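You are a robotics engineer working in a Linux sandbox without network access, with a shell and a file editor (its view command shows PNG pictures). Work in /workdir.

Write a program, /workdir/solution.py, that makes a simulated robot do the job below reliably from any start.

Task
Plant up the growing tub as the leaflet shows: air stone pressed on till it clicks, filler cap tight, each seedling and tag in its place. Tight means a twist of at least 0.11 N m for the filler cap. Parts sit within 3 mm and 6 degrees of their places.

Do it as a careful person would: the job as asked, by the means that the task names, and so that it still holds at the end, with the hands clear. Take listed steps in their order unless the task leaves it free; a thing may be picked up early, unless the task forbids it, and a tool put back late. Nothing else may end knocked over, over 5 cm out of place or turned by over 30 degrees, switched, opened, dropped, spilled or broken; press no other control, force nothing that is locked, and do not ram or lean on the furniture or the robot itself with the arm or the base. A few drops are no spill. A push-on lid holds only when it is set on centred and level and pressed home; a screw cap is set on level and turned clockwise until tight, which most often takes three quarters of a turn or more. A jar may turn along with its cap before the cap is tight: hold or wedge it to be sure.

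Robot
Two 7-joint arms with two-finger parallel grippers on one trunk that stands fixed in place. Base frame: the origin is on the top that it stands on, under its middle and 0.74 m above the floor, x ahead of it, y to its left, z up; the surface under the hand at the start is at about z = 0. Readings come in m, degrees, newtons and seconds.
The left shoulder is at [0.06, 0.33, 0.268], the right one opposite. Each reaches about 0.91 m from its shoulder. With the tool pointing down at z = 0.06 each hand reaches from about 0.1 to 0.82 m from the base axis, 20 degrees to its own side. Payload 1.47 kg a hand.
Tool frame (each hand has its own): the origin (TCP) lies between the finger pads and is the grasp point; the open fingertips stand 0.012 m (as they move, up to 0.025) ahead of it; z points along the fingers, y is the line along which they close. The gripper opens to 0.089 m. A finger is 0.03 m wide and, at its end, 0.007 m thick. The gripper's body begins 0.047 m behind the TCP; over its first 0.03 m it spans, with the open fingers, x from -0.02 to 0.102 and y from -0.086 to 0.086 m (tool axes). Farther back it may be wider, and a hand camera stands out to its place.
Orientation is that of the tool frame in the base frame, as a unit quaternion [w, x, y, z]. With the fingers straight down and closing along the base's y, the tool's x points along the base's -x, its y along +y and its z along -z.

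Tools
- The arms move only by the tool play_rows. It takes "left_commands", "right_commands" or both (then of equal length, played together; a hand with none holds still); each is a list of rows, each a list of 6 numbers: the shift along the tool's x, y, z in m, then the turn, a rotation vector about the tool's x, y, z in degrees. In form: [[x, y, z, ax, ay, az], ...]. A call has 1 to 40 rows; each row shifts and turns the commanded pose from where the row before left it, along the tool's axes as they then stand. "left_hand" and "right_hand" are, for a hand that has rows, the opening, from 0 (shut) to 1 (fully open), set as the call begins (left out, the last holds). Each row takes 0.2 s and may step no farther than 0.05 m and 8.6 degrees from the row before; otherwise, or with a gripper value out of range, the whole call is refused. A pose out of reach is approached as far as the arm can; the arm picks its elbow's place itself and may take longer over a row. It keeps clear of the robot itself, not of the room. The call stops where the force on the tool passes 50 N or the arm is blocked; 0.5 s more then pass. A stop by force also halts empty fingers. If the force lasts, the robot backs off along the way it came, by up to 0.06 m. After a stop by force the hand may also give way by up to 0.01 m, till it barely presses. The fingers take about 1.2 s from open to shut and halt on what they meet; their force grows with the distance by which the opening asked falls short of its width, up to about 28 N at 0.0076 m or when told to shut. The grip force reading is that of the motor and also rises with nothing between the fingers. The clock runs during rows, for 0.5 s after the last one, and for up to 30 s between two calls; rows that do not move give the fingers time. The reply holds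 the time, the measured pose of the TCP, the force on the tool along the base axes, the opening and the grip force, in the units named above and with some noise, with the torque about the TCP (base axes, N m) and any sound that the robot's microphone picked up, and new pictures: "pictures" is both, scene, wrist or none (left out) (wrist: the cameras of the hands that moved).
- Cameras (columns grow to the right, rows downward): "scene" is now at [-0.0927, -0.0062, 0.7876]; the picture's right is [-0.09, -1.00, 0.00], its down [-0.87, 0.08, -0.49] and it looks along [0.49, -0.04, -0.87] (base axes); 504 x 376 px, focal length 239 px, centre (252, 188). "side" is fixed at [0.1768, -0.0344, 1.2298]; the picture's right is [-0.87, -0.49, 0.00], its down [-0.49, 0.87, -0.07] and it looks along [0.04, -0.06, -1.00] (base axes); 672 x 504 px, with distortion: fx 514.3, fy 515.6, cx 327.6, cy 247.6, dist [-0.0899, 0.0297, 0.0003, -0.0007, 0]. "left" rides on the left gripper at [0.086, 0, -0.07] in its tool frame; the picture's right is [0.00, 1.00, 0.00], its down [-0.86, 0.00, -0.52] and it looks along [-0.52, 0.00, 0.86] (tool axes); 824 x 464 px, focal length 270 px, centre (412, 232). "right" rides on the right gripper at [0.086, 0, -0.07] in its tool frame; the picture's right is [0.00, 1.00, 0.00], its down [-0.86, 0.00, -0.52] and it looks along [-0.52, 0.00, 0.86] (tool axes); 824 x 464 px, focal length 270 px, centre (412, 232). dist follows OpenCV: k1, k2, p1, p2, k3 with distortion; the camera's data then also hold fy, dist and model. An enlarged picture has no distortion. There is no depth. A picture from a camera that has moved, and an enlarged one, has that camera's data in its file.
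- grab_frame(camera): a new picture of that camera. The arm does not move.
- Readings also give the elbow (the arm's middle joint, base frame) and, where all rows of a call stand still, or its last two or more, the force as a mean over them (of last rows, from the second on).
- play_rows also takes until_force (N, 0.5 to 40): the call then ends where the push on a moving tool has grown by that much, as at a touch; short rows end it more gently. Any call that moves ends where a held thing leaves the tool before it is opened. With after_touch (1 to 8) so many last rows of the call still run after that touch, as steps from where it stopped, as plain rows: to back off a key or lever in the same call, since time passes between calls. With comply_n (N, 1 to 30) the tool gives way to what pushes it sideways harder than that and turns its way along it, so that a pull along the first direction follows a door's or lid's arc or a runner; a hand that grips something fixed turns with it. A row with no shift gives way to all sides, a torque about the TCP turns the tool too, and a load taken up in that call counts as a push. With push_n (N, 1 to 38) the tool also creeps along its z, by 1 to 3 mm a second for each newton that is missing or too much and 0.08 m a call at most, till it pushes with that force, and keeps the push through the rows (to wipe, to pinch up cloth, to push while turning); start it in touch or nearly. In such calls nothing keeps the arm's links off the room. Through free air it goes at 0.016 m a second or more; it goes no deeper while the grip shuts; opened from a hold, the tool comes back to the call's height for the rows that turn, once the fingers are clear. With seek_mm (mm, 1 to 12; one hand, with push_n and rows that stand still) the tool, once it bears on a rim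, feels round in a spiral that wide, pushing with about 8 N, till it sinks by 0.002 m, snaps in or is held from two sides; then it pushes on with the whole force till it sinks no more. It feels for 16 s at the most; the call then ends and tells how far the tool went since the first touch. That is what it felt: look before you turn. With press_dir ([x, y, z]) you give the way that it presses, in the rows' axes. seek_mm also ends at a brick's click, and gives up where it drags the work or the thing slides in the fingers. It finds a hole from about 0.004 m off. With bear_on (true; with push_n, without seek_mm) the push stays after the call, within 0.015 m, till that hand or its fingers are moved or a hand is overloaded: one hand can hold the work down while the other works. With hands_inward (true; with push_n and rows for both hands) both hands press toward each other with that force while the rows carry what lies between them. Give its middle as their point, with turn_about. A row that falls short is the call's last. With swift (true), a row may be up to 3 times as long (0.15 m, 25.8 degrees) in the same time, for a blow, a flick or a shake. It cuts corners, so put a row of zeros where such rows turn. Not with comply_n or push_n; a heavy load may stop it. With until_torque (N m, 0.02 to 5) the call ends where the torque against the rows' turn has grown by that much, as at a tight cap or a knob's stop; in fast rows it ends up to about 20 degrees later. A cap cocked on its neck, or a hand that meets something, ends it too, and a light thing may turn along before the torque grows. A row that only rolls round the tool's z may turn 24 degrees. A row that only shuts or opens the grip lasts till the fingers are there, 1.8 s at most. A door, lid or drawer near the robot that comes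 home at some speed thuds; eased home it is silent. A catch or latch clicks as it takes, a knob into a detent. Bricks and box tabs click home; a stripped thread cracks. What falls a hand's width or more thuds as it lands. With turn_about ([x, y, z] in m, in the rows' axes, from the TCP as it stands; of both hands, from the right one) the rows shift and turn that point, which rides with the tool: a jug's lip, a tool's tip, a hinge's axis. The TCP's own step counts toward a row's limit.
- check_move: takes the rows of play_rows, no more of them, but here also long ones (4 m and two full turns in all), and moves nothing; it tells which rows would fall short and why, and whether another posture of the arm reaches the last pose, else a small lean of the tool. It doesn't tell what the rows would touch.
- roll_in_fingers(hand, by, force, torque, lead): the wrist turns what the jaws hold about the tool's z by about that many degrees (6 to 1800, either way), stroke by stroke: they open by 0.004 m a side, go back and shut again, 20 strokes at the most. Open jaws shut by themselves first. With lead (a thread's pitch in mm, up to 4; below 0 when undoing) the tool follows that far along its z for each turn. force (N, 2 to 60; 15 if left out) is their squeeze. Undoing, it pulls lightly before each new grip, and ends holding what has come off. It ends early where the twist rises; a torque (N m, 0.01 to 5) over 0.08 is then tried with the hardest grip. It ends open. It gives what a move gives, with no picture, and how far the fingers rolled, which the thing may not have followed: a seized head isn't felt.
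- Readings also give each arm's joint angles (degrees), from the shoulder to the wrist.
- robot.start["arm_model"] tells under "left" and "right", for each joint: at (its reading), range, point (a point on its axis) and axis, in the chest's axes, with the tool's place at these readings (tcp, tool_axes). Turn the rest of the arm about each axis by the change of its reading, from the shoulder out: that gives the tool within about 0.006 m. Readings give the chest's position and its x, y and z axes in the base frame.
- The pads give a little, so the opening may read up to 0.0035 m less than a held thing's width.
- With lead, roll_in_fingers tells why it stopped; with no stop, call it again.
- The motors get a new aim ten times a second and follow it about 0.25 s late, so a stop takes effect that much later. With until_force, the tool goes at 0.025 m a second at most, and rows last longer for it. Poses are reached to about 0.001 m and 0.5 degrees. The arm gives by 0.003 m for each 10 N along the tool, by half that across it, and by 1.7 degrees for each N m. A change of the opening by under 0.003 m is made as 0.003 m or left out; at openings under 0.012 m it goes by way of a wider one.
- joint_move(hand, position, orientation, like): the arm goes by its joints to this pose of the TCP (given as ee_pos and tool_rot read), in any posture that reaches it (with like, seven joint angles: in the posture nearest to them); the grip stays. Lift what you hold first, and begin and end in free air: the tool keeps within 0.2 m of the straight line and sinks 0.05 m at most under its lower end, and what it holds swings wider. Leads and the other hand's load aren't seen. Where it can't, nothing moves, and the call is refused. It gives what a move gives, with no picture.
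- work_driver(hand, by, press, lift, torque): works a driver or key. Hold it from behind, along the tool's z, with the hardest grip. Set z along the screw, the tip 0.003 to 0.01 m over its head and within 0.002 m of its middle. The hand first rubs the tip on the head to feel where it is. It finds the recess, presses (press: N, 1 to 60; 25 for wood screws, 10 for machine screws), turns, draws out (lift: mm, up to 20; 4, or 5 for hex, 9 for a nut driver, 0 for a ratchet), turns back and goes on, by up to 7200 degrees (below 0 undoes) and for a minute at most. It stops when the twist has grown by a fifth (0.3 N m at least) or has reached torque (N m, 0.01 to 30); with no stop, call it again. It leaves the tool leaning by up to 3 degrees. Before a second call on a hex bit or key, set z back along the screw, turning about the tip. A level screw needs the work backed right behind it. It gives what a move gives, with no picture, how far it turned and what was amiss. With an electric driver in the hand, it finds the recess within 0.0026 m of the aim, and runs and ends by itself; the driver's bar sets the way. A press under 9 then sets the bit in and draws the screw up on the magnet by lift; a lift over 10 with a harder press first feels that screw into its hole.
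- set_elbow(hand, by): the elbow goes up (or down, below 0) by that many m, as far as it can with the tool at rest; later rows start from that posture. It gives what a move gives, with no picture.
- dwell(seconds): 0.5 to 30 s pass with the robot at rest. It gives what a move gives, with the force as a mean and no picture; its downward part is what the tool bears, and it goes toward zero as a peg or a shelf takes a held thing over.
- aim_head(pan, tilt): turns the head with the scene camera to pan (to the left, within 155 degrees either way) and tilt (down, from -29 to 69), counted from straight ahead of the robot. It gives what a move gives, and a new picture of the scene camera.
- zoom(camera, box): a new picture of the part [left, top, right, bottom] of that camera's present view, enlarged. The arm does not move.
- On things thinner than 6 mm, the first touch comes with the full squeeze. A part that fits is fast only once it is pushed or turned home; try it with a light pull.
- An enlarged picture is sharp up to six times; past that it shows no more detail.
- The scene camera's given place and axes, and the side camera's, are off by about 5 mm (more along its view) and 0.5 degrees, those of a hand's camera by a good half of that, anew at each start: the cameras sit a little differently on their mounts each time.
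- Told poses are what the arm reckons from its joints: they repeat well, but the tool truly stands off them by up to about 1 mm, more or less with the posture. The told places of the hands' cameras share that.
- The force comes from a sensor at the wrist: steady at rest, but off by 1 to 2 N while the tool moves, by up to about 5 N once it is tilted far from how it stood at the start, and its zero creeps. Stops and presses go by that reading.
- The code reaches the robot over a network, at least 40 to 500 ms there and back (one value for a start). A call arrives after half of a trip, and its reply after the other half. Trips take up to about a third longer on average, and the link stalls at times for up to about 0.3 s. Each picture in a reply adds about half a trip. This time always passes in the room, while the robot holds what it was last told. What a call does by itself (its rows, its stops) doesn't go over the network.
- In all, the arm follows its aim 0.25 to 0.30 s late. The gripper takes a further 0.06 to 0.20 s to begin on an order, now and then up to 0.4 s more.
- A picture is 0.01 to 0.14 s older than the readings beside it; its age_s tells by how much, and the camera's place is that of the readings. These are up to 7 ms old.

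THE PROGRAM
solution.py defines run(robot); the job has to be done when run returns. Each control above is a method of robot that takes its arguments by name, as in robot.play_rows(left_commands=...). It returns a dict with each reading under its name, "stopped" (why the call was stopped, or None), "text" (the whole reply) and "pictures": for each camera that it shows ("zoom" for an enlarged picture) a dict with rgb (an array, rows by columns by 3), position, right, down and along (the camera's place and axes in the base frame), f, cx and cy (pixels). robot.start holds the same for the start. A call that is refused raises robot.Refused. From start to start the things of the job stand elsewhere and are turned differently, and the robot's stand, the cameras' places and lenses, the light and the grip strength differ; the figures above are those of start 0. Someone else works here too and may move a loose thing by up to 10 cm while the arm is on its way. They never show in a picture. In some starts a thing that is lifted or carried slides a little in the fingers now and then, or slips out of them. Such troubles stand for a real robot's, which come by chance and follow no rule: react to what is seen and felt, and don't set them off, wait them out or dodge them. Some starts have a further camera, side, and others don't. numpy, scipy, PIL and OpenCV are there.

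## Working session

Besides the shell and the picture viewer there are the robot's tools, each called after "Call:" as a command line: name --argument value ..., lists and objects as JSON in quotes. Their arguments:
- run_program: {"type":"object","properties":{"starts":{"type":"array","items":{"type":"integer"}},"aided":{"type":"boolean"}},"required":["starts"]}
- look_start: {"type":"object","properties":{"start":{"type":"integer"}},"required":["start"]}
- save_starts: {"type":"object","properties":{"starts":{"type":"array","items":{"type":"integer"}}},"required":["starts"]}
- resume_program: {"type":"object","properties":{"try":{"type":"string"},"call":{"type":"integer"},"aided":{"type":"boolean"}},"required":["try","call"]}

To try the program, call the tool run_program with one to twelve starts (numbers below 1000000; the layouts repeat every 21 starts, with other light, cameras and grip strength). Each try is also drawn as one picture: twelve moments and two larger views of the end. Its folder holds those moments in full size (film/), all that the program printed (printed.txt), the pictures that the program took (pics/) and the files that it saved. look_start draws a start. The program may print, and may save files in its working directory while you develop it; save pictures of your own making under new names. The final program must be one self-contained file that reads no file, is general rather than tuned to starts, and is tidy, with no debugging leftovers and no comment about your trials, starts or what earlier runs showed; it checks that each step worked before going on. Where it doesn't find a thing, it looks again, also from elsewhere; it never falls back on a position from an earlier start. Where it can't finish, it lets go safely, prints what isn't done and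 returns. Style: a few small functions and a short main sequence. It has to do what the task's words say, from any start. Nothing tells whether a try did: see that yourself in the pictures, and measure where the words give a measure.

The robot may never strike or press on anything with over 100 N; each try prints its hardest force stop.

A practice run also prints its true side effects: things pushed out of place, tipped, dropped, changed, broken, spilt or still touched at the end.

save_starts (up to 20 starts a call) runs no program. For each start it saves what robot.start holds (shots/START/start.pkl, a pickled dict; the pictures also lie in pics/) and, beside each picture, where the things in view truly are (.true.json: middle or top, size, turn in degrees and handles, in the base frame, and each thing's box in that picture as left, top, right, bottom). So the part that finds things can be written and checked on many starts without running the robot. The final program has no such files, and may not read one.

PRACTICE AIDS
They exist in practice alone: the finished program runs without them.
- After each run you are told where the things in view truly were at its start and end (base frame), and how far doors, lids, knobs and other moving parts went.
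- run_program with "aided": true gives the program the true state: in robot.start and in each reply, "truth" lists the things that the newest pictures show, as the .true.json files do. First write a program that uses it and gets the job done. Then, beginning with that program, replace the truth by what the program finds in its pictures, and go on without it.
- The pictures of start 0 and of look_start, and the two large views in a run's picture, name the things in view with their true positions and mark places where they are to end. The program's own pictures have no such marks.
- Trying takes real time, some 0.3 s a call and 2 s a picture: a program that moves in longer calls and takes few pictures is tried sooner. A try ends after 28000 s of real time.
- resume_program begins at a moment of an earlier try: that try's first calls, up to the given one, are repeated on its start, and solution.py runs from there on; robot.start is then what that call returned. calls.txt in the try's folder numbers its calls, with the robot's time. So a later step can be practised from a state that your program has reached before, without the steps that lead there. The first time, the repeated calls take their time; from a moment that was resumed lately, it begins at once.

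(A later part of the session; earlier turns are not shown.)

```bash
cd /workdir && ls && ls src tmp && wc -l src/*.py && cat build.sh && cat src/a_head.py src/b_kinds.py
```

```text
__pycache__
build.sh
pics
runs
shots
solution.py
src
start0
tmp
src:
a_head.py
b_kinds.py
c_arm.py
d_view.py
e_room.py
f_plan.py
g_find.py
h_steps.py

tmp:
a.txt
b.txt
b1.py
b2.py
b3.py
b4.py
brief.py
dbg.py
e1.py
e2.py
ed.py
ev.py
fake.py
fit0.py
g1.py
g2.py
g3.py
kin0.py
lay.py
layouts.pkl
lib0.py
logs.py
m.png
m2.png
m3.png
mont.py
o1.py
overview.py
par_l.pkl
pl1.py
pl2.py
pl3.py
scenes0.png
scenes1.png
showpkl.py
slides.py
survey0.py
sv.py
sv2.py
sv3.py
sv4.py
sv5.py
sv6.py
sv7.py
sv8.py
t1.py
t2.py
t3.py
truths.py
v1.py
v2.py
v3.py
v4.py
  105 src/a_head.py
   85 src/b_kinds.py
  141 src/c_arm.py
  145 src/d_view.py
  104 src/e_room.py
  107 src/f_plan.py
  106 src/g_find.py
  195 src/h_steps.py
  988 total
cd /workdir; cat src/*.py tmp/dbg.py > solution.py; python3 -m py_compile solution.py && wc -l solution.py
"""Plant up the growing tub: air stone, lid, filler cap, net pots, seedlings and tags.

Lengths are in metres, angles in degrees, and poses are 4 x 4 matrices in the base frame.
"""
import itertools
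from dataclasses import dataclass, replace

import cv2
import numpy as np
from numpy.linalg import inv, norm
from scipy.optimize import least_squares
from scipy.spatial.transform import Rotation


class Setback(Exception):
    """A step did not work out as planned."""


# ---------------------------------------------------------------- geometry

def pose(x=0.0, y=0.0, z=0.0, yaw=0.0, pitch=0.0, roll=0.0):
    T = np.eye(4)
    T[:3, :3] = Rotation.from_euler("ZYX", [yaw, pitch, roll], degrees=True).as_matrix()
    T[:3, 3] = x, y, z
    return T


def moved(T, points):
    return points @ np.swapaxes(T[..., :3, :3], -1, -2) + T[..., None, :3, 3]


def at_height(T, z):
    T = T.copy()
    T[..., 2, 3] = z
    return T


def heading(vector):
    return np.degrees(np.arctan2(vector[..., 1], vector[..., 0]))


def wrapped(angle, period=360):
    return (angle + period / 2) % period - period / 2


def apart(A, B):
    """Distance between two poses, seen from above."""
    return norm(A[:2, 3] - B[:2, 3])


def tilt(T):
    return np.degrees(np.arccos(np.clip(T[2, 2], -1, 1)))


def ring(radius, z, x=0.0, y=0.0, count=40):
    a = np.linspace(0, 2 * np.pi, count, endpoint=False)
    return np.c_[x + radius * np.cos(a), y + radius * np.sin(a), np.full(count, z)]


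def slab(half_x, half_y, *heights, x=0.0, y=0.0):
    corners = itertools.product((x - half_x, x + half_x), (y - half_y, y + half_y), heights)
    return np.array(list(corners))


def block(T, half_x, half_y, top, radius=0.0, x=0.0, y=0.0):
    """An upright obstacle: a rectangle in the frame T, grown by a radius."""
    centre = (T @ pose(x, y))[:3, 3]
    return [centre[0], centre[1], np.radians(heading(T[:3, 0])), half_x, half_y, radius, centre[2] + top]


def clearance(centres, radii, blocks):
    """Least distance from each set of spheres to the blocks."""
    x, y, turn, half_x, half_y, radius, top = np.array(blocks, np.float32).T
    c = centres.astype(np.float32)[..., None]
    dx, dy = c[..., 0, :] - x, c[..., 1, :] - y
    u = np.abs(dx * np.cos(turn) + dy * np.sin(turn)) - half_x
    v = np.abs(dy * np.cos(turn) - dx * np.sin(turn)) - half_y
    side = np.hypot(u.clip(0), v.clip(0)) + np.maximum(u, v).clip(None, 0) - radius
    above = c[..., 2, :] - top
    distance = np.hypot(side.clip(0), above.clip(0)) + np.maximum(side, above).clip(None, 0)
    return (distance.min(-1) - radii).min(-1)


def ground_gap(places, blocks):
    """How far each place is from the nearest block, seen from above."""
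    return clearance(places[:, None] * [1, 1, 0] - [0, 0, 1], 0, blocks)


def silhouette(points, eye, count):
    """Points spread along the outline of a convex body as seen from above, and their tangents."""
    flat = (points[:, :2] - eye[:2]) / (eye[2] - points[:, 2:])
    corners = points[cv2.convexHull(flat.astype(np.float32), returnPoints=False)[:, 0]]
    sides = np.roll(corners, -1, 0) - corners
    lengths = norm(sides, axis=1)
    way = (np.arange(count) + 0.5) / count * lengths.sum()
    side = np.searchsorted(np.cumsum(lengths), way)
    tangents = sides[side] / lengths[side, None]
    return corners[side] + tangents * (way - (np.cumsum(lengths) - lengths)[side])[:, None], tangents


def rim(shape, width, count=24):
    """Pairs of points just inside and just outside a shape's outline."""
    places, tangents = silhouette(shape, np.array([0, 0, 99]), count)
    outward = width * np.cross(tangents, [0, 0, 1])
    return np.stack([places - outward, places + outward], 1)


# ---------------------------------------------------------------- the parts

@dataclass(eq=False)
class Kind:
    """What is known of a part, in its own frame (origin under its middle).

    mark: how to spot it from above: hue, height, contrast and the point pairs that show it.
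    outlines: convex bodies, each with the hue in which it stands out.
    solids: the arguments of block() that cover it.
    yaws: the turns in which it looks different.
    width, grip_height: where the fingertips take it.
    """
    name: str
    mark: tuple
    outlines: list
    solids: list
    yaws: tuple = (0,)
    width: float = 0.0
    grip_height: float = 0.0

    @property
    def round(self):
        return len(self.yaws) == 1

    @property
    def height(self):
        return max(solid[2] for solid in self.solids)


def turned(*profile):
    return np.vstack([ring(radius, z) for radius, z in profile])


CORNERS = list(itertools.product((1, -1), (1, -1)))
HOLES = [(0.066 * i, 0.043 * j) for i, j in CORNERS]
SLOTS = [(0.122 * i, 0.043 * j) for i, j in CORNERS]
HALF_TURN = tuple(range(0, 180, 4))
FRONT = rim(slab(0.21, 0.025, 0, y=0.017), 0.009, 48)

TUB = Kind("tub", ("blue", 0.07, 0.25, rim(slab(0.147, 0.092, 0), 0.015, 36)),
           [(slab(0.145, 0.09, 0, 0.084), "blue"), (turned((0.0112, 0.006), (0.0112, 0.018)), "pale")],
           [(0.145, 0.09, 0.003)] + [(0.145, 0.003, 0.085, 0, 0, y) for y in (-0.087, 0.087)]
           + [(0.003, 0.09, 0.085, 0, x, 0) for x in (-0.142, 0.142)], HALF_TURN)
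LID = Kind("lid", ("bright", 0.015, 0.3, np.vstack([rim(slab(0.145, 0.09, 0), 0.007, 28)]
                                                   + [rim(ring(0.0223, 0, *hole), -0.007, 4) for hole in HOLES])),
           [(slab(0.145, 0.09, 0.014), "bright")] + [(ring(0.0223, 0.014, *hole), "dark") for hole in HOLES]
           + [(slab(0.0075, 0.0016, 0.029, x=x, y=y), "dark") for x, y in SLOTS],
           [(0.145, 0.09, 0), (0, 0, 0.04, 0.016)], HALF_TURN, 0.032, 0.02)
LEAFLET = Kind("leaflet", ("pale", 0.015, 0.2, FRONT[FRONT[:, 1, 1] < 0.04]),
               [(np.vstack([slab(0.21, 0, 0.004), slab(0.21, 0, 0.264, y=0.15)]), None)],
               [(0.212, 0.095 - y / 2, 1.73 * y + 0.035, 0, 0, 0.095 + y / 2) for y in np.arange(0, 0.15, 0.017)],
               tuple(range(-110, -69, 2)))
HOLDER = Kind("tag holder", ("bright", 0.015, 0.2, rim(slab(0.094, 0.0215, 0), 0.006, 32)),
              [(slab(0.094, 0.0215, 0.012), "bright")], [(0.094, 0.0215, 0.028)], HALF_TURN)
STONE = Kind("air stone", ("blue", 0.015, 0.5, rim(ring(0.0155, 0), 0.007)),
             [(turned((0.0145, 0), (0.0145, 0.028)), "blue")], [(0, 0, 0.03, 0.015)], width=0.0285, grip_height=0.012)
CAP = Kind("filler cap", ("red", 0.015, 0.6, rim(ring(0.02, 0), 0.006)),
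           [(turned((0.0197, 0), (0.0197, 0.018)), "red")], [(0, 0, 0.018, 0.02)], width=0.0396, grip_height=0.005)
POT = Kind("net pot", ("dark", 0.03, 0.6, rim(ring(0.027, 0), 0.007)),
           [(turned((0.0172, 0), (0.0245, 0.026), (0.0245, 0.036)), "dark")], [(0, 0, 0.036, 0.026)],
           width=0.049, grip_height=0.027)
GREEN, PURPLE = (Kind(f"{colour} seedling", (colour, 0.07, 0.17, rim(ring(0.018, 0), 0.011)),
                      [(turned((0.0142, 0), (0.0172, 0.042)), "dark")], [(0, 0, 0.078, 0.019)],
                      width=0.0336, grip_height=0.032) for colour in ("green", "purple"))
ORANGE, WHITE = (Kind(f"{colour} tag", None, [(np.vstack([slab(0.007, 0.0011, 0), slab(0.015, 0.0011, 0.038, 0.068)]), None)], [(0.015, 0.002, 0.068)],
                      HALF_TURN, 0.0023, 0.048) for colour in ("orange", "white"))


@dataclass(eq=False)
class Thing:
    """A part in the room, placed relative to the thing that carries it."""
    kind: Kind
    offset: np.ndarray
    base: "Thing" = None
    held: bool = False

    @property
    def pose(self):
        return self.base.pose @ self.offset if self.base else self.offset

    def blocks(self):
        sunk = self.kind is POT and self.base
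        return [] if self.held or sunk else [block(self.pose, *solid) for solid in self.kind.solids]
```

```bash
cd /workdir && cat src/c_arm.py src/d_view.py
```

```text
# ---------------------------------------------------------------- arms

FULL_GAP = 0.089
HOVER = 0.25
TUCKED = ([-35, 0, 125, 0, 90], [-10, 0, 95, 0, 95])
EASY_RANGE = np.array([[-170, -110, -170, 15, -170, -90, -160], [170, 110, 170, 184, 170, 170, 160]])
STILL = [0.0] * 6
HAND_BODY = [(0.045, 0, -0.04, 0.016), (0.086, 0, -0.07, 0.027), (0.068, 0, -0.105, 0.03), (0.04, 0, -0.14, 0.035),
             (0, 0, -0.14, 0.05)]


def tip_length(gap):
    """How far the fingertips stand ahead of the grasp point."""
    return np.sqrt(0.055 ** 2 - (gap / 2 - 0.01) ** 2) - 0.03


def finger_spheres(gap):
    """Rows of x, y, z and radius that cover the fingers, in the tool frame."""
    tip, half = tip_length(gap), gap / 2
    finger = [(x, half + 0.004, tip - 0.004, 0.005) for x in (-0.011, 0, 0.011)]
    finger += [(x, half + 0.007, tip - back, 0.009) for x in (-0.008, 0.008) for back in (0.017, 0.031)]
    finger += [(0, half + 0.008, tip - 0.05, 0.019), (0, half + 0.028, tip - 0.077, 0.026), (0, 0.035, -0.1, 0.042)]
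    return np.array(finger + [(x, -y, z, r) for x, y, z, r in finger])


class Arm:
    """One arm: its kinematics, its latest readings and its basic moves."""

    def __init__(self, robot, side, readings):
        self.robot, self.side, self.readings = robot, side, readings
        model, chest = robot.start["arm_model"][side], np.array(robot.start["chest position"])
        self.zero, self.limits = np.array(model["at"]), np.array(model["range"])
        self.points = np.array(model["point"]) + chest
        self.axes = np.array(model["axis"]) / norm(model["axis"], axis=1)[:, None]
        self.home = pose(*(model["tcp"] + chest))
        self.home[:3, :3] = Rotation.from_matrix(np.array(model["tool_axes"]).T).as_matrix()
        self.foot = pose(*self.points[0, :2])
        self.inward = -np.sign(self.foot[1, 3])
        self.rest = self.read("joint angles")
        self.mount, self.grey, self.load = np.zeros(6), np.zeros(3), []

    def read(self, name):
        return np.array(self.readings[f"{self.side}_{name}"], float)

    @property
    def tool(self):
        T = pose(*self.read("ee_pos"))
        T[:3, :3] = Rotation.from_quat(np.roll(self.read("tool_rot"), -1)).as_matrix()
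        return T

    def forward(self, Q):
        """Tool poses, joint places and joint axes for rows of joint angles."""
        T, places, axes = np.tile(np.eye(4), (len(Q), 1, 1)), [], []
        for point, axis, angle in zip(self.points, self.axes, np.radians(Q - self.zero).T):
            places.append(T[:, :3, :3] @ point + T[:, :3, 3])
            axes.append(T[:, :3, :3] @ axis)
            T[:, :3, :3] = T[:, :3, :3] @ Rotation.from_rotvec(angle[:, None] * axis).as_matrix()
            T[:, :3, 3] = places[-1] - T[:, :3, :3] @ point
        return T @ self.home, np.stack(places, 1), np.stack(axes, 1)

    def inverse(self, goals, Q):
        """Joint angles near Q for the goal poses, and whether each is reached."""
        for _ in range(25):
            T, places, axes = self.forward(Q)
            turn = Rotation.from_matrix(goals[:, :3, :3] @ T[:, :3, :3].transpose(0, 2, 1)).as_rotvec()
            error = np.hstack([goals[:, :3, 3] - T[:, :3, 3], 0.3 * turn])
            J = np.concatenate([np.cross(axes, T[:, None, :3, 3] - places), 0.3 * axes], 2)
            damped = J.transpose(0, 2, 1) @ J + 1e-4 * np.eye(6)
            step = np.degrees(J @ np.linalg.solve(damped, error[..., None]))[..., 0]
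            step /= np.maximum(1, np.abs(step).max(1) / 20)[:, None]
            Q = np.clip(Q + step, self.limits[:, 0] + 3, self.limits[:, 1] - 3)
        return Q, norm(error, axis=1) < 0.001

    def guess(self, goals, swing):
        """Elbow-up joint angles to start a search from, with the elbow swung aside."""
        bearing = heading(goals[:, :3, 3] - self.foot[:3, 3])
        Q = np.tile([0.0, -30, 0, 140, 0, 70, 0], (len(goals), 1))
        Q[:, 0] = self.axes[0, 2] * bearing + swing
        Q[:, 2] -= swing
        Q[:, 6] = self.axes[0, 2] * wrapped(bearing - heading(goals[:, :3, 0]))
        return Q

    def spheres(self, Q, gap, load=()):
        """Spheres that cover the links, then the hand and a load: centres, radii, count of links."""
        T, joints, _ = self.forward(Q)
        chain = [joints[:, 1], joints[:, 2], joints[:, 3], joints[:, 5], moved(T, np.array([[0, 0, -0.25]]))[:, 0],
                 joints[:, 6]]
        links = [(a + (b - a) * share, radius)
                 for a, b, count, radius in zip(chain, chain[1:], (4, 1, 6, 1, 2), (0.072, 0.064, 0.062, 0.06, 0.055))
                 for share in np.arange(count) / count]
        hand = np.vstack([finger_spheres(gap), HAND_BODY, *load])
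        centres = np.concatenate([np.stack([c for c, _ in links], 1), moved(T, hand[:, :3])], 1)
        return centres, np.r_[[r for _, r in links], hand[:, 3]], len(links)

    def call(self, control, **arguments):
        try:
            reply = getattr(self.robot, control)(**arguments)
        except self.robot.Refused as refusal:
            raise Setback(f"the {self.side} arm refused a move: {refusal}") from refusal
        self.readings.update(reply)
        if "left the tool" in str(reply.get("stopped")):
            raise Setback(f"something slipped out of the {self.side} hand")
        return reply

    def play(self, rows, gap=None, **options):
        if gap is not None:
            options[f"{self.side}_hand"] = float(np.clip(gap / FULL_GAP, 0, 1))
        return self.call("play_rows", **{f"{self.side}_commands": rows}, **options)

    def slide(self, goal, step=0.04, **options):
        """Move the tool on a straight line."""
        start = self.tool
        shift = goal[:3, 3] - start[:3, 3]
        turn = Rotation.from_matrix(start[:3, :3].T @ goal[:3, :3]).as_rotvec(degrees=True)
        count = int(np.clip(np.ceil(max(norm(shift) / step, norm(turn) / 8)), 1, 39))
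        frames = start[:3, :3] @ Rotation.from_rotvec(np.outer(np.arange(count), turn / count), True).as_matrix()
        rows = [[*map(float, R.T @ shift / count), *map(float, turn / count)] for R in frames]
        return self.play(rows + [STILL], **options)

    def lower(self, goal, force=4, gap=None):
        """Line up over a goal, then sink till it is reached or touched. Returns the height left."""
        self.slide(at_height(goal, self.tool[2, 3]), gap=gap)
        self.slide(goal, 0.01, until_force=force)
        return self.tool[2, 3] - goal[2, 3]

    def rise(self):
        """Go straight up to the height for travelling, gently at first."""
        for height, step in ((min(HOVER, self.tool[2, 3] + 0.03), 0.006), (HOVER, 0.025)):
            if height > self.tool[2, 3] + 0.002:
                self.slide(at_height(self.tool, height), step)

    def swing(self, q):
        """Move by the joints to a posture."""
        T = self.forward(q[None])[0][0]
        quaternion = np.roll(Rotation.from_matrix(T[:3, :3]).as_quat(), 1)
        reply = self.call("joint_move", hand=self.side, position=T[:3, 3].tolist(),
                          orientation=quaternion.tolist(), like=q.tolist())
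        if reply["stopped"]:
            raise Setback(f"the {self.side} arm was stopped on its way")


# ---------------------------------------------------------------- pictures

class View:
    """One picture of a hand camera, and how far away the robot itself blocks each pixel."""

    def __init__(self, arm, picture, spheres):
        self.arm, self.tool = arm, arm.tool
        self.told = pose(*picture["position"])
        self.told[:3, :3] = np.array([picture["right"], picture["down"], picture["along"]]).T
        self.focal, self.centre = picture["f"], np.array([picture["cx"], picture["cy"]]) - 0.5
        height, width = picture["rgb"].shape[:2]
        pixels = np.stack(np.meshgrid(np.arange(1.5, width, 4), np.arange(1.5, height, 4)), -1)
        rays = np.dstack([(pixels - self.centre) / self.focal, np.ones(pixels.shape[:2])])
        centres = moved(inv(self.camera()), spheres[:, :3])
        along = rays / norm(rays, axis=2, keepdims=True) @ centres.T
        pierced = ((centres ** 2).sum(1) - along ** 2 < (spheres[:, 3] + 0.002) ** 2) & (along > 0)
        cover = cv2.resize(np.where(pierced, along, 9).min(2), (width, height), interpolation=cv2.INTER_NEAREST)
        rgb = cv2.GaussianBlur(picture["rgb"].astype(np.float32), (0, 0), 0.8)
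        self.layers = np.dstack([np.log(rgb + 8), cover]).astype(np.float32)

    def camera(self, mount=None):
        return self.told @ pose(*(self.arm.mount if mount is None else mount))

    def project(self, points, mount=None):
        camera = self.camera(mount)
        local = (points - camera[:3, 3]) @ camera[:3, :3]
        return local[..., :2] / local[..., 2:].clip(1e-3) * self.focal + self.centre

    def colours(self, points, nudge=0.0):
        """Log colours, relative to the bench's grey, for a 2-D array of points; NaN where unseen."""
        u, v = np.moveaxis(self.project(points) + nudge, -1, 0).astype(np.float32)
        seen = cv2.remap(self.layers, u, v, cv2.INTER_LINEAR, borderValue=(np.nan,) * 4)
        open_view = seen[..., 3] > norm(points - self.told[:3, 3], axis=-1) - 0.04
        return np.where(open_view[..., None], seen[..., :3] - self.arm.grey, np.nan)


HUES = {
    "bright": lambda r, g, b: (r + g + b) / 3,
    "dark": lambda r, g, b: -(r + g + b) / 3,
    "blue": lambda r, g, b: b - r,
    "pale": lambda r, g, b: r + g - b,
    "red": lambda r, g, b: r - np.maximum(g, b),
    "green": lambda r, g, b: g - np.maximum(r, b),
    "purple": lambda r, g, b: np.minimum(r, b) - g,
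}


def hue(name, colours):
    return HUES[name](*np.moveaxis(colours, -1, 0))


def grid(centre, half_x, half_y, z, step=0.003):
    xs, ys = (c + np.arange(-half, half + step / 2, step) for c, half in zip(centre, (half_x, half_y)))
    return np.stack(np.meshgrid(xs, ys, [z], indexing="ij"), -1)[:, :, 0]


def mosaic(views, points):
    """The colours that the steeper views agree on."""
    layers = []
    for view in views:
        ray = points - view.told[:3, 3]
        steep = np.hypot(ray[..., 0], ray[..., 1]) < -1.2 * ray[..., 2]
        layers.append(np.where(steep[..., None], view.colours(points), np.nan))
    layers = np.sort(layers, axis=0)
    count = np.isfinite(layers).sum(0, keepdims=True)
    return sum(np.take_along_axis(layers, i.clip(0), 0)[0] for i in ((count - 1) // 2, count // 2)) / 2


def candidates(kind, views, centre, half_x, half_y, z, step=0.003):
    """Poses at which the kind's mark shows in an area, best first, with their scores."""
    name, level, contrast, pairs = kind.mark
    points = grid(centre, half_x, half_y, z + level, step)
    image = np.pad(hue(name, mosaic(views, points)).astype(np.float32) / contrast, 90, constant_values=np.nan)
    rows, columns = points.shape[:2]
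    best, best_yaw = np.full((rows, columns), -1.0), np.zeros((rows, columns))
    for yaw in kind.yaws:
        total, seen = np.zeros((2, rows, columns), np.float32)
        for pair in np.rint(moved(pose(yaw=yaw), pairs) / step).astype(int) + 90:
            inner, outer = (image[i:i + rows, j:j + columns] for i, j, _ in pair)
            rise = np.clip(inner - outer, -1, 1)
            total += np.where(np.isfinite(rise), rise, 0)
            seen += np.isfinite(rise)
        score = total / np.maximum(seen, 0.7 * len(pairs))
        best_yaw[score > best] = yaw
        best = np.maximum(best, score)
    best = cv2.GaussianBlur(best, (0, 0), 0.7)
    peaks = np.argwhere((best >= cv2.dilate(best, np.ones((11, 11)))) & (best > 0.25))
    found = [(best[i, j], pose(*points[i, j, :2], z, best_yaw[i, j])) for i, j in peaks]
    return sorted(found, key=lambda entry: -entry[0])


def edges(view, body, name, reach):
    """Find the edges near a body's outline: outline points, pixels found, normals, pixel size."""
    count = int(np.clip(norm(np.ptp(body, axis=0)) / 0.001, 24, 120))
    points, tangents = silhouette(body, view.camera()[:3, 3], count)
    pixel = norm(points - view.told[:3, 3], axis=1).min() / view.focal
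    pixels = view.project(points)
    normals = (view.project(points + 1e-4 * tangents) - pixels)[:, ::-1] * [-1, 1]
    normals /= norm(normals, axis=1, keepdims=True) + 1e-12
    span = np.clip(np.ceil(reach / pixel), 2, 60)
    offsets = np.arange(-span - 2, span + 2.1, 0.5)
    colours = view.colours(points[:, None], offsets[:, None] * normals[:, None])
    seen = np.isfinite(colours).all((1, 2))
    steps = colours[seen, 1:-7] - colours[seen, 7:-1]
    slope = hue(name, steps) if name else norm(steps, axis=2)
    peak = (slope * (1 - 0.3 * (offsets[4:-4] / span) ** 2)).argmax(1)
    light = np.exp(2 * np.take_along_axis(colours[seen], (peak[:, None] + np.arange(9))[..., None], 1))
    gains = (np.diff(light, axis=1) * (light[:, -1:] - light[:, :1])).sum(2).clip(1e-12)
    shift = offsets[peak] + gains @ np.arange(0.25, 4, 0.5) / gains.sum(1)
    shift[slope.max(1) < 0.1] = 99
    return points[seen], pixels[seen] + shift[:, None] * normals[seen], normals[seen], pixel


def fit(views, outlines, T, spread, reach=0.008, calibrate=None):
    """Adjust a pose, within its spread, until the outlines lie on the pictures' edges.

    Returns the pose and, for each view, the share of the outlines that was found.
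    With calibrate, the mount of that arm's camera is adjusted as well.
    """
    scale = np.r_[spread, [0.003] * 3 + [0.4] * 3 if calibrate else [0] * 6]
    free, first, x = scale > 0, T, np.zeros(12)
    for reach in reach * np.array([1, 0.6, 0.3, 0.15, 0.1]):
        found = [(view, *edges(view, moved(T, body), name, reach)) for view in views for body, name in outlines]
        found = [(view, moved(inv(T), points), pixels, normals, max(1, 0.0003 / pixel, reach / pixel / 4))
                 for view, points, pixels, normals, pixel in found]

        def misfit(values):
            x[free] = values * scale[free]
            return np.concatenate([((view.project(moved(first @ pose(*x[:6]), points), x[6:] if calibrate else None)
                                     - pixels) * normals).sum(1) / unit
                                   for view, points, pixels, normals, unit in found])

        def cost(values):
            error = misfit(values)
            return np.r_[np.sign(error) * np.sqrt(np.log1p(error ** 2)), values]

        error = misfit(least_squares(cost, x[free] / scale[free], max_nfev=12).x)
        T = first @ pose(*x[:6])
        if calibrate:
            calibrate.mount = x[6:].copy()
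    hits = np.split(np.abs(error) < 1.5, np.cumsum([len(entry[1]) for entry in found])[:-1])
    shares = np.reshape([hit.mean() if len(hit) > 10 else np.nan for hit in hits], (len(views), -1))
    return T, np.nan_to_num(np.nanmean(shares, 1))
```

```bash
cd /workdir && cat src/e_room.py src/f_plan.py
```

```text
# ---------------------------------------------------------------- the room

def bench_end(view):
    """Where the grey bench gives way to the warm floor, on the robot's right."""
    points = grid((0.5, -0.675), 0.2, 0.325, 0, 0.004)
    colours = view.colours(points)
    warmth = np.where(colours.max(2) > np.log(33), -hue("blue", colours), np.nan)
    fall = np.nan_to_num(np.clip(warmth[:, :-4] - warmth[:, 4:], -0.25, 0.25)).mean(0)
    return points[0, fall.argmax() + 2, 1]


class Room:
    """The arms, the things and the free space between them. One arm works while the other rests."""

    def __init__(self, robot):
        readings = dict(robot.start)
        self.arms = [Arm(robot, side, readings) for side in ("left", "right")]
        self.end = bench_end(self.view(self.arms[1], robot.start["pictures"]["right"]))
        self.fixtures = [block(pose(0, self.end - 0.565), 2, 0.5, 2), block(pose(0.2, self.end - 0.135), 0.07, 0.1, 2),
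                         block(pose(-0.08), 0.03, 0, 1, 0.05), block(pose(-0.02), 0.06, 0, 0.08, 0.045),
                         block(pose(0.36, self.end + 1.62), 0.12, 0.5, 0.11),
                         block(pose(0.62, self.end + 1.8), 0.12, 0.5, 0.27)]
        self.fixtures += [block(arm.foot, 0, 0, 0.015, 0.066) for arm in self.arms]
        self.unexplored = [block(pose(0.6), 0.1, 1, 0.27), block(pose(), 2, 2, 0.15)]
        self.things = []

    def other(self, arm):
        return self.arms[arm is self.arms[0]]

    def all(self, *kinds):
        return [thing for thing in self.things if thing.kind in kinds]

    def blocks(self, without=None):
        return self.fixtures + [solid for thing in self.things if thing is not without for solid in thing.blocks()]

    def view(self, arm, picture):
        other = self.other(arm)
        centres, radii, _ = other.spheres(other.read("joint angles")[None], other.read("finger_gap"))
        fingers = finger_spheres(arm.read("finger_gap"))
        columns = [(*a.foot[:2, 3], z, 0.05) for a in self.arms for z in np.arange(0.03, 0.25, 0.05)]
        return View(arm, picture, np.vstack([np.c_[centres[0], radii], columns,
                                             np.c_[moved(arm.tool, fingers[:, :3]), fingers[:, 3]]]))

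    def look(self, arm):
        return self.view(arm, arm.call("grab_frame", camera=arm.side)["pictures"][arm.side])

    def margin(self, arm, Q, gap, without=None, load=()):
        """The free space around the arm in each posture."""
        centres, radii, links = arm.spheres(Q, gap, load)
        other = self.other(arm)
        theirs, their_radii, _ = other.spheres(other.rest[None], FULL_GAP)
        between = norm(centres[:, :, None] - theirs[0], axis=-1) - their_radii - radii[:, None]
        columns = [block(arm.foot, 0, 0, 0.34, 0.056), block(other.foot, 0, 0, 0.25, 0.052)]
        own = clearance(centres[:, links:], radii[links:], columns)
        around = clearance(centres, radii, self.blocks(without) + self.unexplored)
        margin = np.minimum.reduce([around, between.min((1, 2)) - 0.06, own])
        return np.where((centres[..., 2] - radii).min(1) > -0.002, margin, -1)

    def travel(self, arm, goal):
        """Go to a posture by a free way, drawing the hand in between if need be."""
        self.rest(self.other(arm))
        start, gap = arm.read("joint angles"), arm.read("finger_gap")
        vias = [np.r_[turn, tuck, roll] for tuck in (*TUCKED, start[1:6], goal[1:6])
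                for turn in (start[0], goal[0], 25) for roll in (start[6], goal[6])]
        needed = min(self.margin(arm, np.array([start, goal]), gap, load=arm.load).min(), 0.015) - 0.004
        best, best_route = -1, None
        for route in (list(stops) for count in range(3) for stops in itertools.permutations(vias, count)):
            way = np.vstack([np.linspace(a, b, 24) for a, b in zip([start] + route, route + [goal])])
            margin = self.margin(arm, way, gap, load=arm.load).min()
            if margin > best + 0.001:
                best, best_route = margin, route
            if best > needed:
                break
        if best < min(needed, -0.004):
            raise Setback(f"there is no free way for the {arm.side} arm")
        for posture in best_route + [goal]:
            arm.swing(posture)

    def rest(self, arm):
        if np.abs(arm.read("joint angles") - arm.rest).max() > 5:
            self.travel(arm, arm.rest)

    def lookouts(self, arm, bearings):
        """High postures that look down on the bench at these bearings, counted inward."""
        postures = []
        for bearing in bearings:
            goals = np.array([arm.foot @ pose(yaw=bearing * arm.inward) @ pose(reach, 0, 0.43, 0, -lean, 180)
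                              for reach, lean in ((0.38, 20), (0.42, 10), (0.46, 0))])
            Q, reached = arm.inverse(goals, arm.guess(goals, 0))
            postures += list(Q[reached & (self.margin(arm, Q, FULL_GAP) > 0.01)][:1])
        return postures

    def make_way(self):
        """Raise both hands and give each arm a resting place at its own side."""
        for arm in self.arms:
            raised = arm.tool
            raised[1:3, 3] = np.maximum(raised[1:3, 3], [self.end + 0.1, 0.38])
            arm.slide(raised)
            arm.rest = arm.read("joint angles")
        for arm in self.arms:
            arm.rest = self.lookouts(arm, range(-50, 30, 10))[0]
            self.rest(arm)


# ---------------------------------------------------------------- planning

AMPLE = 0.012
TURNS = np.arange(0, 360, 15)
SWINGS = (0, -25, 25, -50, 50, -85, 85)


@dataclass
class Carry:
    """One way to take a thing to a seat: the grip in the thing's frame and the postures above both ends."""
    score: float
    arm: Arm
    grip: np.ndarray
    first: np.ndarray
    last: np.ndarray
    seat: Thing


def grips(kind, lean, floor):
    """Tool poses on a part, all round it, that keep the fingertips above a height on it."""
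    dip = 0.008 * np.cos(np.radians(lean)) + 0.015 * abs(np.sin(np.radians(lean)))
    height = max(kind.grip_height + 0.006, floor + dip)
    return np.array([pose(0, 0, height, turn, -lean, 180) @ pose(z=0.008 - tip_length(kind.width))
                     for turn in (TURNS[::12] if kind in (ORANGE, WHITE) else TURNS)])


def stances(room, arm, tools, gap, without=None):
    """For each tool pose, the best posture above it and a score for the free space on the way down."""
    swings = np.repeat(SWINGS, len(tools))
    low = np.tile(tools, (len(SWINGS), 1, 1))
    high = at_height(low, HOVER)
    above, reached = arm.inverse(high, arm.guess(high, swings))
    below, also_reached = arm.inverse(low, above)
    score = np.where(reached & also_reached, AMPLE, -1)
    for Q in (above, below):
        spare = np.minimum(Q - EASY_RANGE[0], EASY_RANGE[1] - Q).min(1)
        score = np.minimum.reduce([score, room.margin(arm, Q, gap, without), spare * 0.001])
    score -= 4e-5 * np.abs(swings) + 1e-5 * np.abs(above[:, 6])
    best = score.reshape(len(SWINGS), -1).argmax(0) * len(tools) + np.arange(len(tools))
    return above[best], score[best]


def settings(room, thing, arm, holds, seat):
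    """For each grip: the best way round for the thing in its seat, the posture above it and its score."""
    turns = TURNS if thing.kind.round else TURNS[::12]
    seats = [replace(seat, offset=seat.offset @ pose(yaw=turn)) for turn in turns]
    tools = np.array([turned_seat.pose @ grip for grip in holds for turned_seat in seats])
    postures, scores = stances(room, arm, tools, thing.kind.width + 0.016, thing)
    best = scores.reshape(len(holds), -1).argmax(1) + len(seats) * np.arange(len(holds))
    return [(seats[i % len(seats)], postures[i], scores[i]) for i in best]


def best_carry(room, thing, source, seat, leans):
    """The best single carry from a pose to a seat, with either arm."""
    kind, options = thing.kind, []
    for lean, arm in itertools.product(leans, room.arms):
        if max(apart(arm.foot, source), apart(arm.foot, seat.pose)) > 0.85:
            continue
        holds, cost = grips(kind, lean, kind.grip_height if seat.base else 0.005), 1e-3 * abs(lean) ** 0.4
        first, taking = stances(room, arm, source @ holds, kind.width + 0.027, thing)
        picks = np.argsort(-taking)[:1 if kind.round else None]
        for i, (turned_seat, last, setting) in zip(picks, settings(room, thing, arm, holds[picks], seat)):
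            score = min(taking[i], setting) + 0.1 * (taking[i] + setting) - cost
            options.append(Carry(score, arm, holds[i], first[i], last, turned_seat))
        if max(carry.score for carry in options) > AMPLE - cost:
            break
    return max(options, key=lambda carry: carry.score, default=None)


def stopovers(room, thing, goal):
    """Free seats where a thing can be set down to be taken anew, handiest first."""
    if thing.kind in (ORANGE, WHITE):
        seats = [Thing(thing.kind, pose(*slot, 0.014), room.all(LID)[0]) for slot in SLOTS]
        return [seat for seat in seats if all(apart(seat.pose, other.pose) > 0.02 for other in room.things)]
    places = grid((0.35, room.end + 0.58), 0.25, 0.5, 0, 0.025).reshape(-1, 3)
    space = ground_gap(places, room.blocks(thing)) - norm(thing.kind.outlines[0][0][:, :2], axis=1).max()
    seats = []
    for arm in sorted(room.arms, key=lambda arm: apart(arm.foot, thing.pose)):
        reach = norm(places - arm.foot[:3, 3], axis=1)
        worth = np.minimum(space, 0.06) - 0.1 * norm(places - (thing.pose + goal)[:3, 3] / 2, axis=1)
        worth[(space < 0.02) | (reach < 0.24) | (reach > 0.6)] = -1
        for _ in range(3):
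            best = places[worth.argmax()]
            seats += [Thing(thing.kind, pose(*best))] * bool(worth.max() > -1)
            worth[norm(places - best, axis=1) < 0.1] = -1
    return seats


def plan(room, thing, seat):
    """The next carry that brings a thing to its seat, straight or by a stopover."""
    leans = (0, 12, -12, 24, -24, 36, -36, -42, 48, 58)
    last_leans = leans if thing.kind in (ORANGE, WHITE) else leans[:1] if thing.kind in (STONE, CAP) else leans[:3]
    options = [best_carry(room, thing, thing.pose, seat, last_leans)]
    for stopover in stopovers(room, thing, seat.pose):
        if any(carry and carry.score > 0.006 for carry in options):
            break
        onward = best_carry(room, thing, stopover.pose, seat, last_leans)
        carry = onward and onward.score > 0 and best_carry(room, thing, thing.pose, stopover, leans)
        if carry:
            carry.score = min(carry.score + 0.003, onward.score) - 0.003
            options.append(carry)
    options = [carry for carry in options if carry and carry.score > -0.006]
    if not options:
        raise Setback(f"no arm can take the {thing.kind.name} to its place")
    return max(options, key=lambda carry: carry.score)
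```

```bash
cd /workdir && cat src/g_find.py src/h_steps.py
```

```text
# ---------------------------------------------------------------- finding things

def level_spread(kind, play=0.01):
    """How far a fit may move something that stands level."""
    return [play, play, 0, 0 if kind.round else 400 * play, 0, 0]


def bare_outlines(room, thing):
    """A thing's outlines, less those that its seated parts cover, and with the air stone on its barb."""
    parts = [part for part in room.things if part.base is thing]
    outlines = thing.kind.outlines[:1] + [(body, name) for body, name in thing.kind.outlines[1:] if all(
        norm(body.mean(0)[:2] - part.offset[:2, 3]) > 0.01 for part in parts)]
    return outlines + [(moved(part.offset, STONE.outlines[0][0]), None) for part in parts if part.kind is STONE]


def locate(room, thing, views):
    """Measure a thing where it is thought to stand. The last view has to show it."""
    T, shares = fit(views, bare_outlines(room, thing), thing.pose, level_spread(thing.kind), 0.01)
    NOTE("locate", thing, T, shares)
    if shares[-1] < 0.4:
        raise Setback(f"the {thing.kind.name} is not where it was")
    thing.offset = T


def explore(room):
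    """Look over the bench with the camera of each empty hand."""
    views = []
    for arm in [arm for arm in reversed(room.arms) if not arm.load]:
        own = []
        for posture in room.lookouts(arm, (60, 35, 10, -20)) + [arm.rest]:
            room.travel(arm, posture)
            own.append(room.look(arm))
        bench = grid((0.25, 0.3 * arm.foot[1, 3]), 0.2, 0.33, 0, 0.01)
        arm.grey = arm.grey + np.nanmedian([view.colours(bench) for view in own], axis=(0, 1, 2))
        views += own
    return views


def take_stock(room, things, views):
    """Put each thing that nothing carries where its mark shows best and no other stands."""
    taken = list(room.fixtures)
    for kind in (TUB, LID, LEAFLET, HOLDER, CAP, STONE, GREEN, PURPLE, POT):
        wanted = [thing for thing in things if thing.kind is kind and not thing.base]
        found = wanted and candidates(kind, views, (0.32, room.end + 0.56), 0.39, 0.58, wanted[0].pose[2, 3])
        for thing in wanted:
            T = next((T for score, T in found if score > 0.55 and ground_gap(T[None, :3, 3], taken) > 0.012), None)
            if T is None:
                raise Setback(f"a {kind.name} is not in sight")
            if kind is not LEAFLET and T[:3, 0] @ thing.pose[:3, 0] < 0:
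                T = T @ pose(yaw=180)
            thing.offset = fit(views, bare_outlines(room, thing), T, level_spread(kind), 0.012)[0]
            taken += thing.blocks()


def list_tags(holder, views):
    """The holder's four tags; the two redder ones are the orange ones."""
    places = [pose(x, 0, 0.012) for x in (-0.072, -0.024, 0.024, 0.072)]
    head = grid((0, 0), 0.01, 0.01, 0, 0.004)[..., [0, 2, 1]] + [0, 0, 0.053]
    redness = [np.nanmedian([hue("red", view.colours(moved(holder.pose @ place, head))) for view in views])
               for place in places]
    return [Thing(ORANGE if rank >= 2 else WHITE, place, holder)
            for place, rank in zip(places, np.argsort(np.argsort(redness)))]


def calibrate(room, arm, far_views):
    """Learn how a hand's camera sits, from pictures of the tub or the lid taken all round."""
    thing = min(room.all(TUB, LID), key=lambda thing: apart(arm.foot, thing.pose) + 0.15 * (thing.kind is LID))
    low = np.array([thing.pose @ pose(0, 0, thing.kind.height + 0.07, turn, 0, 180) for turn in TURNS])
    postures, scores = stances(room, arm, low, FULL_GAP)
    usable = sorted(np.flatnonzero(scores > min(0.005, scores.max() - 0.002)), key=lambda i: postures[i, 6])
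    views = []
    for i in (usable[0], usable[len(usable) // 2], usable[-1]):
        room.travel(arm, postures[i])
        views.append(room.look(arm))
        arm.lower(low[i])
        views.append(room.look(arm))
        arm.rise()
    own = [view for view in far_views if view.arm is arm]
    thing.offset, shares = fit(own + views, thing.kind.outlines, thing.pose, level_spread(thing.kind), 0.01, arm)
    NOTE("calibrate", thing, thing.pose, shares.round(2), arm.mount)
    if shares[-len(views):].min() < 0.4:
        raise Setback(f"the {thing.kind.name} did not stay where it was")
    return views


def face_tube(tub, views):
    """Turn the tub's frame so that its air tube leads off along +y."""
    ridges = []
    for side in (1, -1):
        strip = hue("bright", mosaic(views, moved(tub.pose, grid((0, 0.038 * side), 0.014, 0.016, 0.009, 0.002))))
        ridges.append(np.nanmean(strip[3:-3].max(0) - np.maximum(strip[0], strip[-1])))
    tub.offset = tub.offset @ pose(yaw=180 * int(np.argmax(ridges)))
    NOTE("tube", tub, tub.pose, *ridges)


def survey(room):
    """Find all parts and calibrate both cameras."""
    kinds = [TUB, LID, LEAFLET, HOLDER, CAP, STONE] + [GREEN, PURPLE] * 2 + [POT] * 4
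    things = [Thing(kind, pose()) for kind in kinds]
    views = explore(room)
    take_stock(room, things, views)
    room.things, room.unexplored = things + list_tags(things[3], views), []
    close_views = [view for arm in room.arms for view in calibrate(room, arm, views)]
    face_tube(things[0], close_views)


# ---------------------------------------------------------------- handling

NEAR = 0.042
TOUCH = {CAP: 0.007, GREEN: 0.002, PURPLE: 0.002, STONE: 0.003}


def holds(arm, kind):
    return abs(arm.read("finger_gap") - kind.width) < min(0.005, 0.6 * kind.width)


def check_hold(arm, kind):
    if not holds(arm, kind):
        raise Setback(f"the {kind.name} is not in the fingers")


def grip_seen(arm, kind, grip, view):
    """The grip as the picture shows it: the part may have slid between the fingers."""
    outlines = [(moved(inv(grip), body), None) for body, name in kind.outlines]
    play = 0 if kind in (ORANGE, WHITE) else 0.002
    T, shares = fit([view], outlines, arm.tool, [play, 0.001, play, 2 * (kind is LID), 2 * (kind is LID), 0], 0.006)
    NOTE("in hand", Thing(kind, arm.tool @ inv(grip)), T @ inv(grip), shares)
    return grip @ inv(T) @ arm.tool if shares[0] > 0.7 else grip


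def take(room, thing, carry):
    """Go down over a thing, measuring it on the way, and lift it."""
    arm, kind, views = carry.arm, thing.kind, []
    room.travel(arm, carry.first)
    for rise in (kind.height - kind.grip_height + 0.02, 0):
        views.append(room.look(arm))
        locate(room, thing.base or thing, views)
        if arm.lower(pose(z=rise) @ thing.pose @ carry.grip, gap=kind.width + 0.027) > 0.003:
            raise Setback(f"something is in the way above the {kind.name}")
    arm.play([STILL], gap=0)
    check_hold(arm, kind)
    footprint = silhouette(kind.outlines[0][0], np.array([0, 0, 99]), 24)[0] * [1, 1, 0]
    arm.load = [np.c_[moved(inv(carry.grip), footprint), np.full(24, 0.01)]]
    thing.offset, thing.base, thing.held = thing.pose, None, True


def bring(room, thing, carry):
    """Carry the held thing over its seat and let it down, feeling for the way in if it catches."""
    arm, kind, seat, views = carry.arm, thing.kind, carry.seat, []
    arm.rise()
    room.travel(arm, carry.last)
    for rise in (NEAR, -0.006):
        check_hold(arm, kind)
        views.append(room.look(arm))
        if seat.base and kind is not LID:
            locate(room, seat.base, views)
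        goal = seat.pose @ grip_seen(arm, kind, carry.grip, views[-1])
        arm.lower(pose(z=rise) @ goal, 2 if kind in (ORANGE, WHITE) else 4)
    NOTE("short", seat, arm.tool @ inv(goal) @ seat.pose)
    expected = goal[2, 3] + TOUCH.get(kind, 0)
    if seat.base and (kind is LID or arm.tool[2, 3] > expected + 0.0025):
        arm.play([STILL] * 2, push_n=10, seek_mm=4)
        NOTE("short", seat, arm.tool @ inv(goal) @ seat.pose)
    check_hold(arm, kind)
    if not -0.005 - TOUCH.get(kind, 0) < arm.tool[2, 3] - expected < 0.005:
        raise Setback(f"the {kind.name} does not go down into its place")


def press_home(arm):
    for force in (22, 32):
        if "heard: snap" in arm.play([STILL] * 12, push_n=force)["text"]:
            return
    raise Setback("the air stone did not click")


def screw_tight(arm):
    rolled = 0
    for _ in range(3):
        reply = arm.call("roll_in_fingers", hand=arm.side, by=900, force=20, torque=0.2, lead=3)
        rolled += float(reply["fingers rolled"])
        NOTE("rolled", rolled, arm.tool[2, 3] * 1000)
        if "torque asked for" in reply["text"]:
            return
    raise Setback("the filler cap did not get tight")


def check_seat(room, arm, thing):
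    """Look whether a thing sits where it was put."""
    view, kind, seat = room.look(arm), thing.kind, replace(thing)
    if kind is LID and seat.base:
        T, shares = fit([view], kind.outlines, thing.pose, [0.01, 0.01, 0.005, 4, 2, 2], 0.008)
        NOTE("check", thing, T, shares)
        tub = seat.base
        thing.offset, thing.base = seat.pose @ pose(yaw=heading(seat.offset[:3, 0])), None
        tub.offset, tub.base = pose(z=-seat.offset[2, 3]), thing
        return
    if seat.base:
        locate(room, seat.base, [view])
    body = kind.outlines[0][0]
    T, shares = fit([view], [(body[body[:, 2] > 0.014 - seat.offset[2, 3]] if seat.base and kind is not STONE else body, None)], thing.pose, level_spread(kind, 0.003), 0.005)
    marks = candidates(kind, [view], thing.pose[:2, 3], 0.045, 0.045, thing.pose[2, 3], 0.002) if kind.mark else []
    NOTE("check", thing, T, shares, *[np.r_[m[0], m[1][:2, 3] - thing.pose[:2, 3]] for m in marks[:1]])


def let_go(arm):
    arm.load = []
    arm.play([STILL] * 2, gap=arm.read("finger_gap") + 0.016)
    arm.rise()


def deliver(room, thing, carry):
    """Bring the held thing to its seat; failing that, find the seat anew, and at last set the thing aside."""
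    arm, kind = carry.arm, thing.kind
    for retreat in (carry.seat, None, None):
        try:
            bring(room, thing, carry)
            if kind is STONE and carry.seat.base:
                press_home(arm)
            return carry.seat
        except Setback as setback:
            print("   deliver:", setback)
            check_hold(arm, kind)
            arm.rise()
        if carry.seat.base:
            take_stock(room, [carry.seat.base], explore(room))
        seats = [retreat] if retreat else stopovers(room, thing, thing.pose)
        seat, last, score = max((settings(room, thing, arm, [carry.grip], seat)[0] for seat in seats),
                                key=lambda setting: setting[2])
        carry = replace(carry, seat=seat, last=last)
    raise Setback(f"the {kind.name} can't be set down")


def transfer(room, thing, carry):
    """Carry out one carry. Returns where the thing was put."""
    arm, kind = carry.arm, thing.kind
    if kind is LID and carry.seat.base:
        room.travel(arm, carry.last)
        locate(room, carry.seat.base, [room.look(arm)])
    take(room, thing, carry)
    seat = deliver(room, thing, carry)
    thing.offset, thing.base, thing.held = seat.offset, seat.base, False
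    if kind is CAP and seat.base:
        screw_tight(arm)
    let_go(arm)
    check_seat(room, arm, thing)


def regroup(room):
    """Let go, and find everything anew."""
    for arm in room.arms:
        if arm.load or arm.tool[2, 3] < HOVER - 0.01:
            let_go(arm)
    for thing in room.things:
        thing.held = False
    views = explore(room)
    for t in REC.seen.values():
        if t["tilt"] > 5: print("   TILTED", t)
    take_stock(room, room.things, views)


def fill(room, seat, done):
    for _ in range(5):
        try:
            spare = [thing for thing in room.all(seat.kind) if thing not in done]
            thing = min(spare, key=lambda thing: apart(thing.pose, seat.pose))
            carry = plan(room, thing, seat)
            NOTE("CARRY", thing.kind.name, carry.arm.side, np.degrees(np.arcsin(carry.grip[2, 0])), carry.score * 1000)
            transfer(room, thing, carry)
            if apart(thing.pose, seat.pose) < 0.001:
                return done.append(thing)
        except Setback as setback:
            print("SETBACK", setback)
            regroup(room)
    raise Setback(f"the {seat.kind.name} is not in its place")


def seats(room):
    """The leaflet's steps, in order. The lid's frame has the air tube at +y once it is on."""
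    tub, lid = room.all(TUB, LID)
    return ([Thing(STONE, pose(z=0.018), tub), Thing(LID, pose(z=0.075), tub), Thing(CAP, pose(z=0.025), lid)]
            + [Thing(POT, pose(x, y, -0.012), lid) for x, y in HOLES]
            + [Thing(PURPLE if y > 0 else GREEN, pose(x, y, -0.009), lid) for x, y in HOLES]
            + [Thing(ORANGE if x > 0 else WHITE, pose(x, y, 0.014), lid) for x, y in SLOTS])


def run(robot):
    room = Room(robot)
    room.make_way()
    try:
        survey(room)
    except Setback as setback:
        print("SETBACK", setback)
        survey(room)
    done = []
    for seat in seats(room):
        fill(room, seat, done)
    for arm in room.arms:
        room.rest(arm)
    REC.grab_frame(camera="scene")
```

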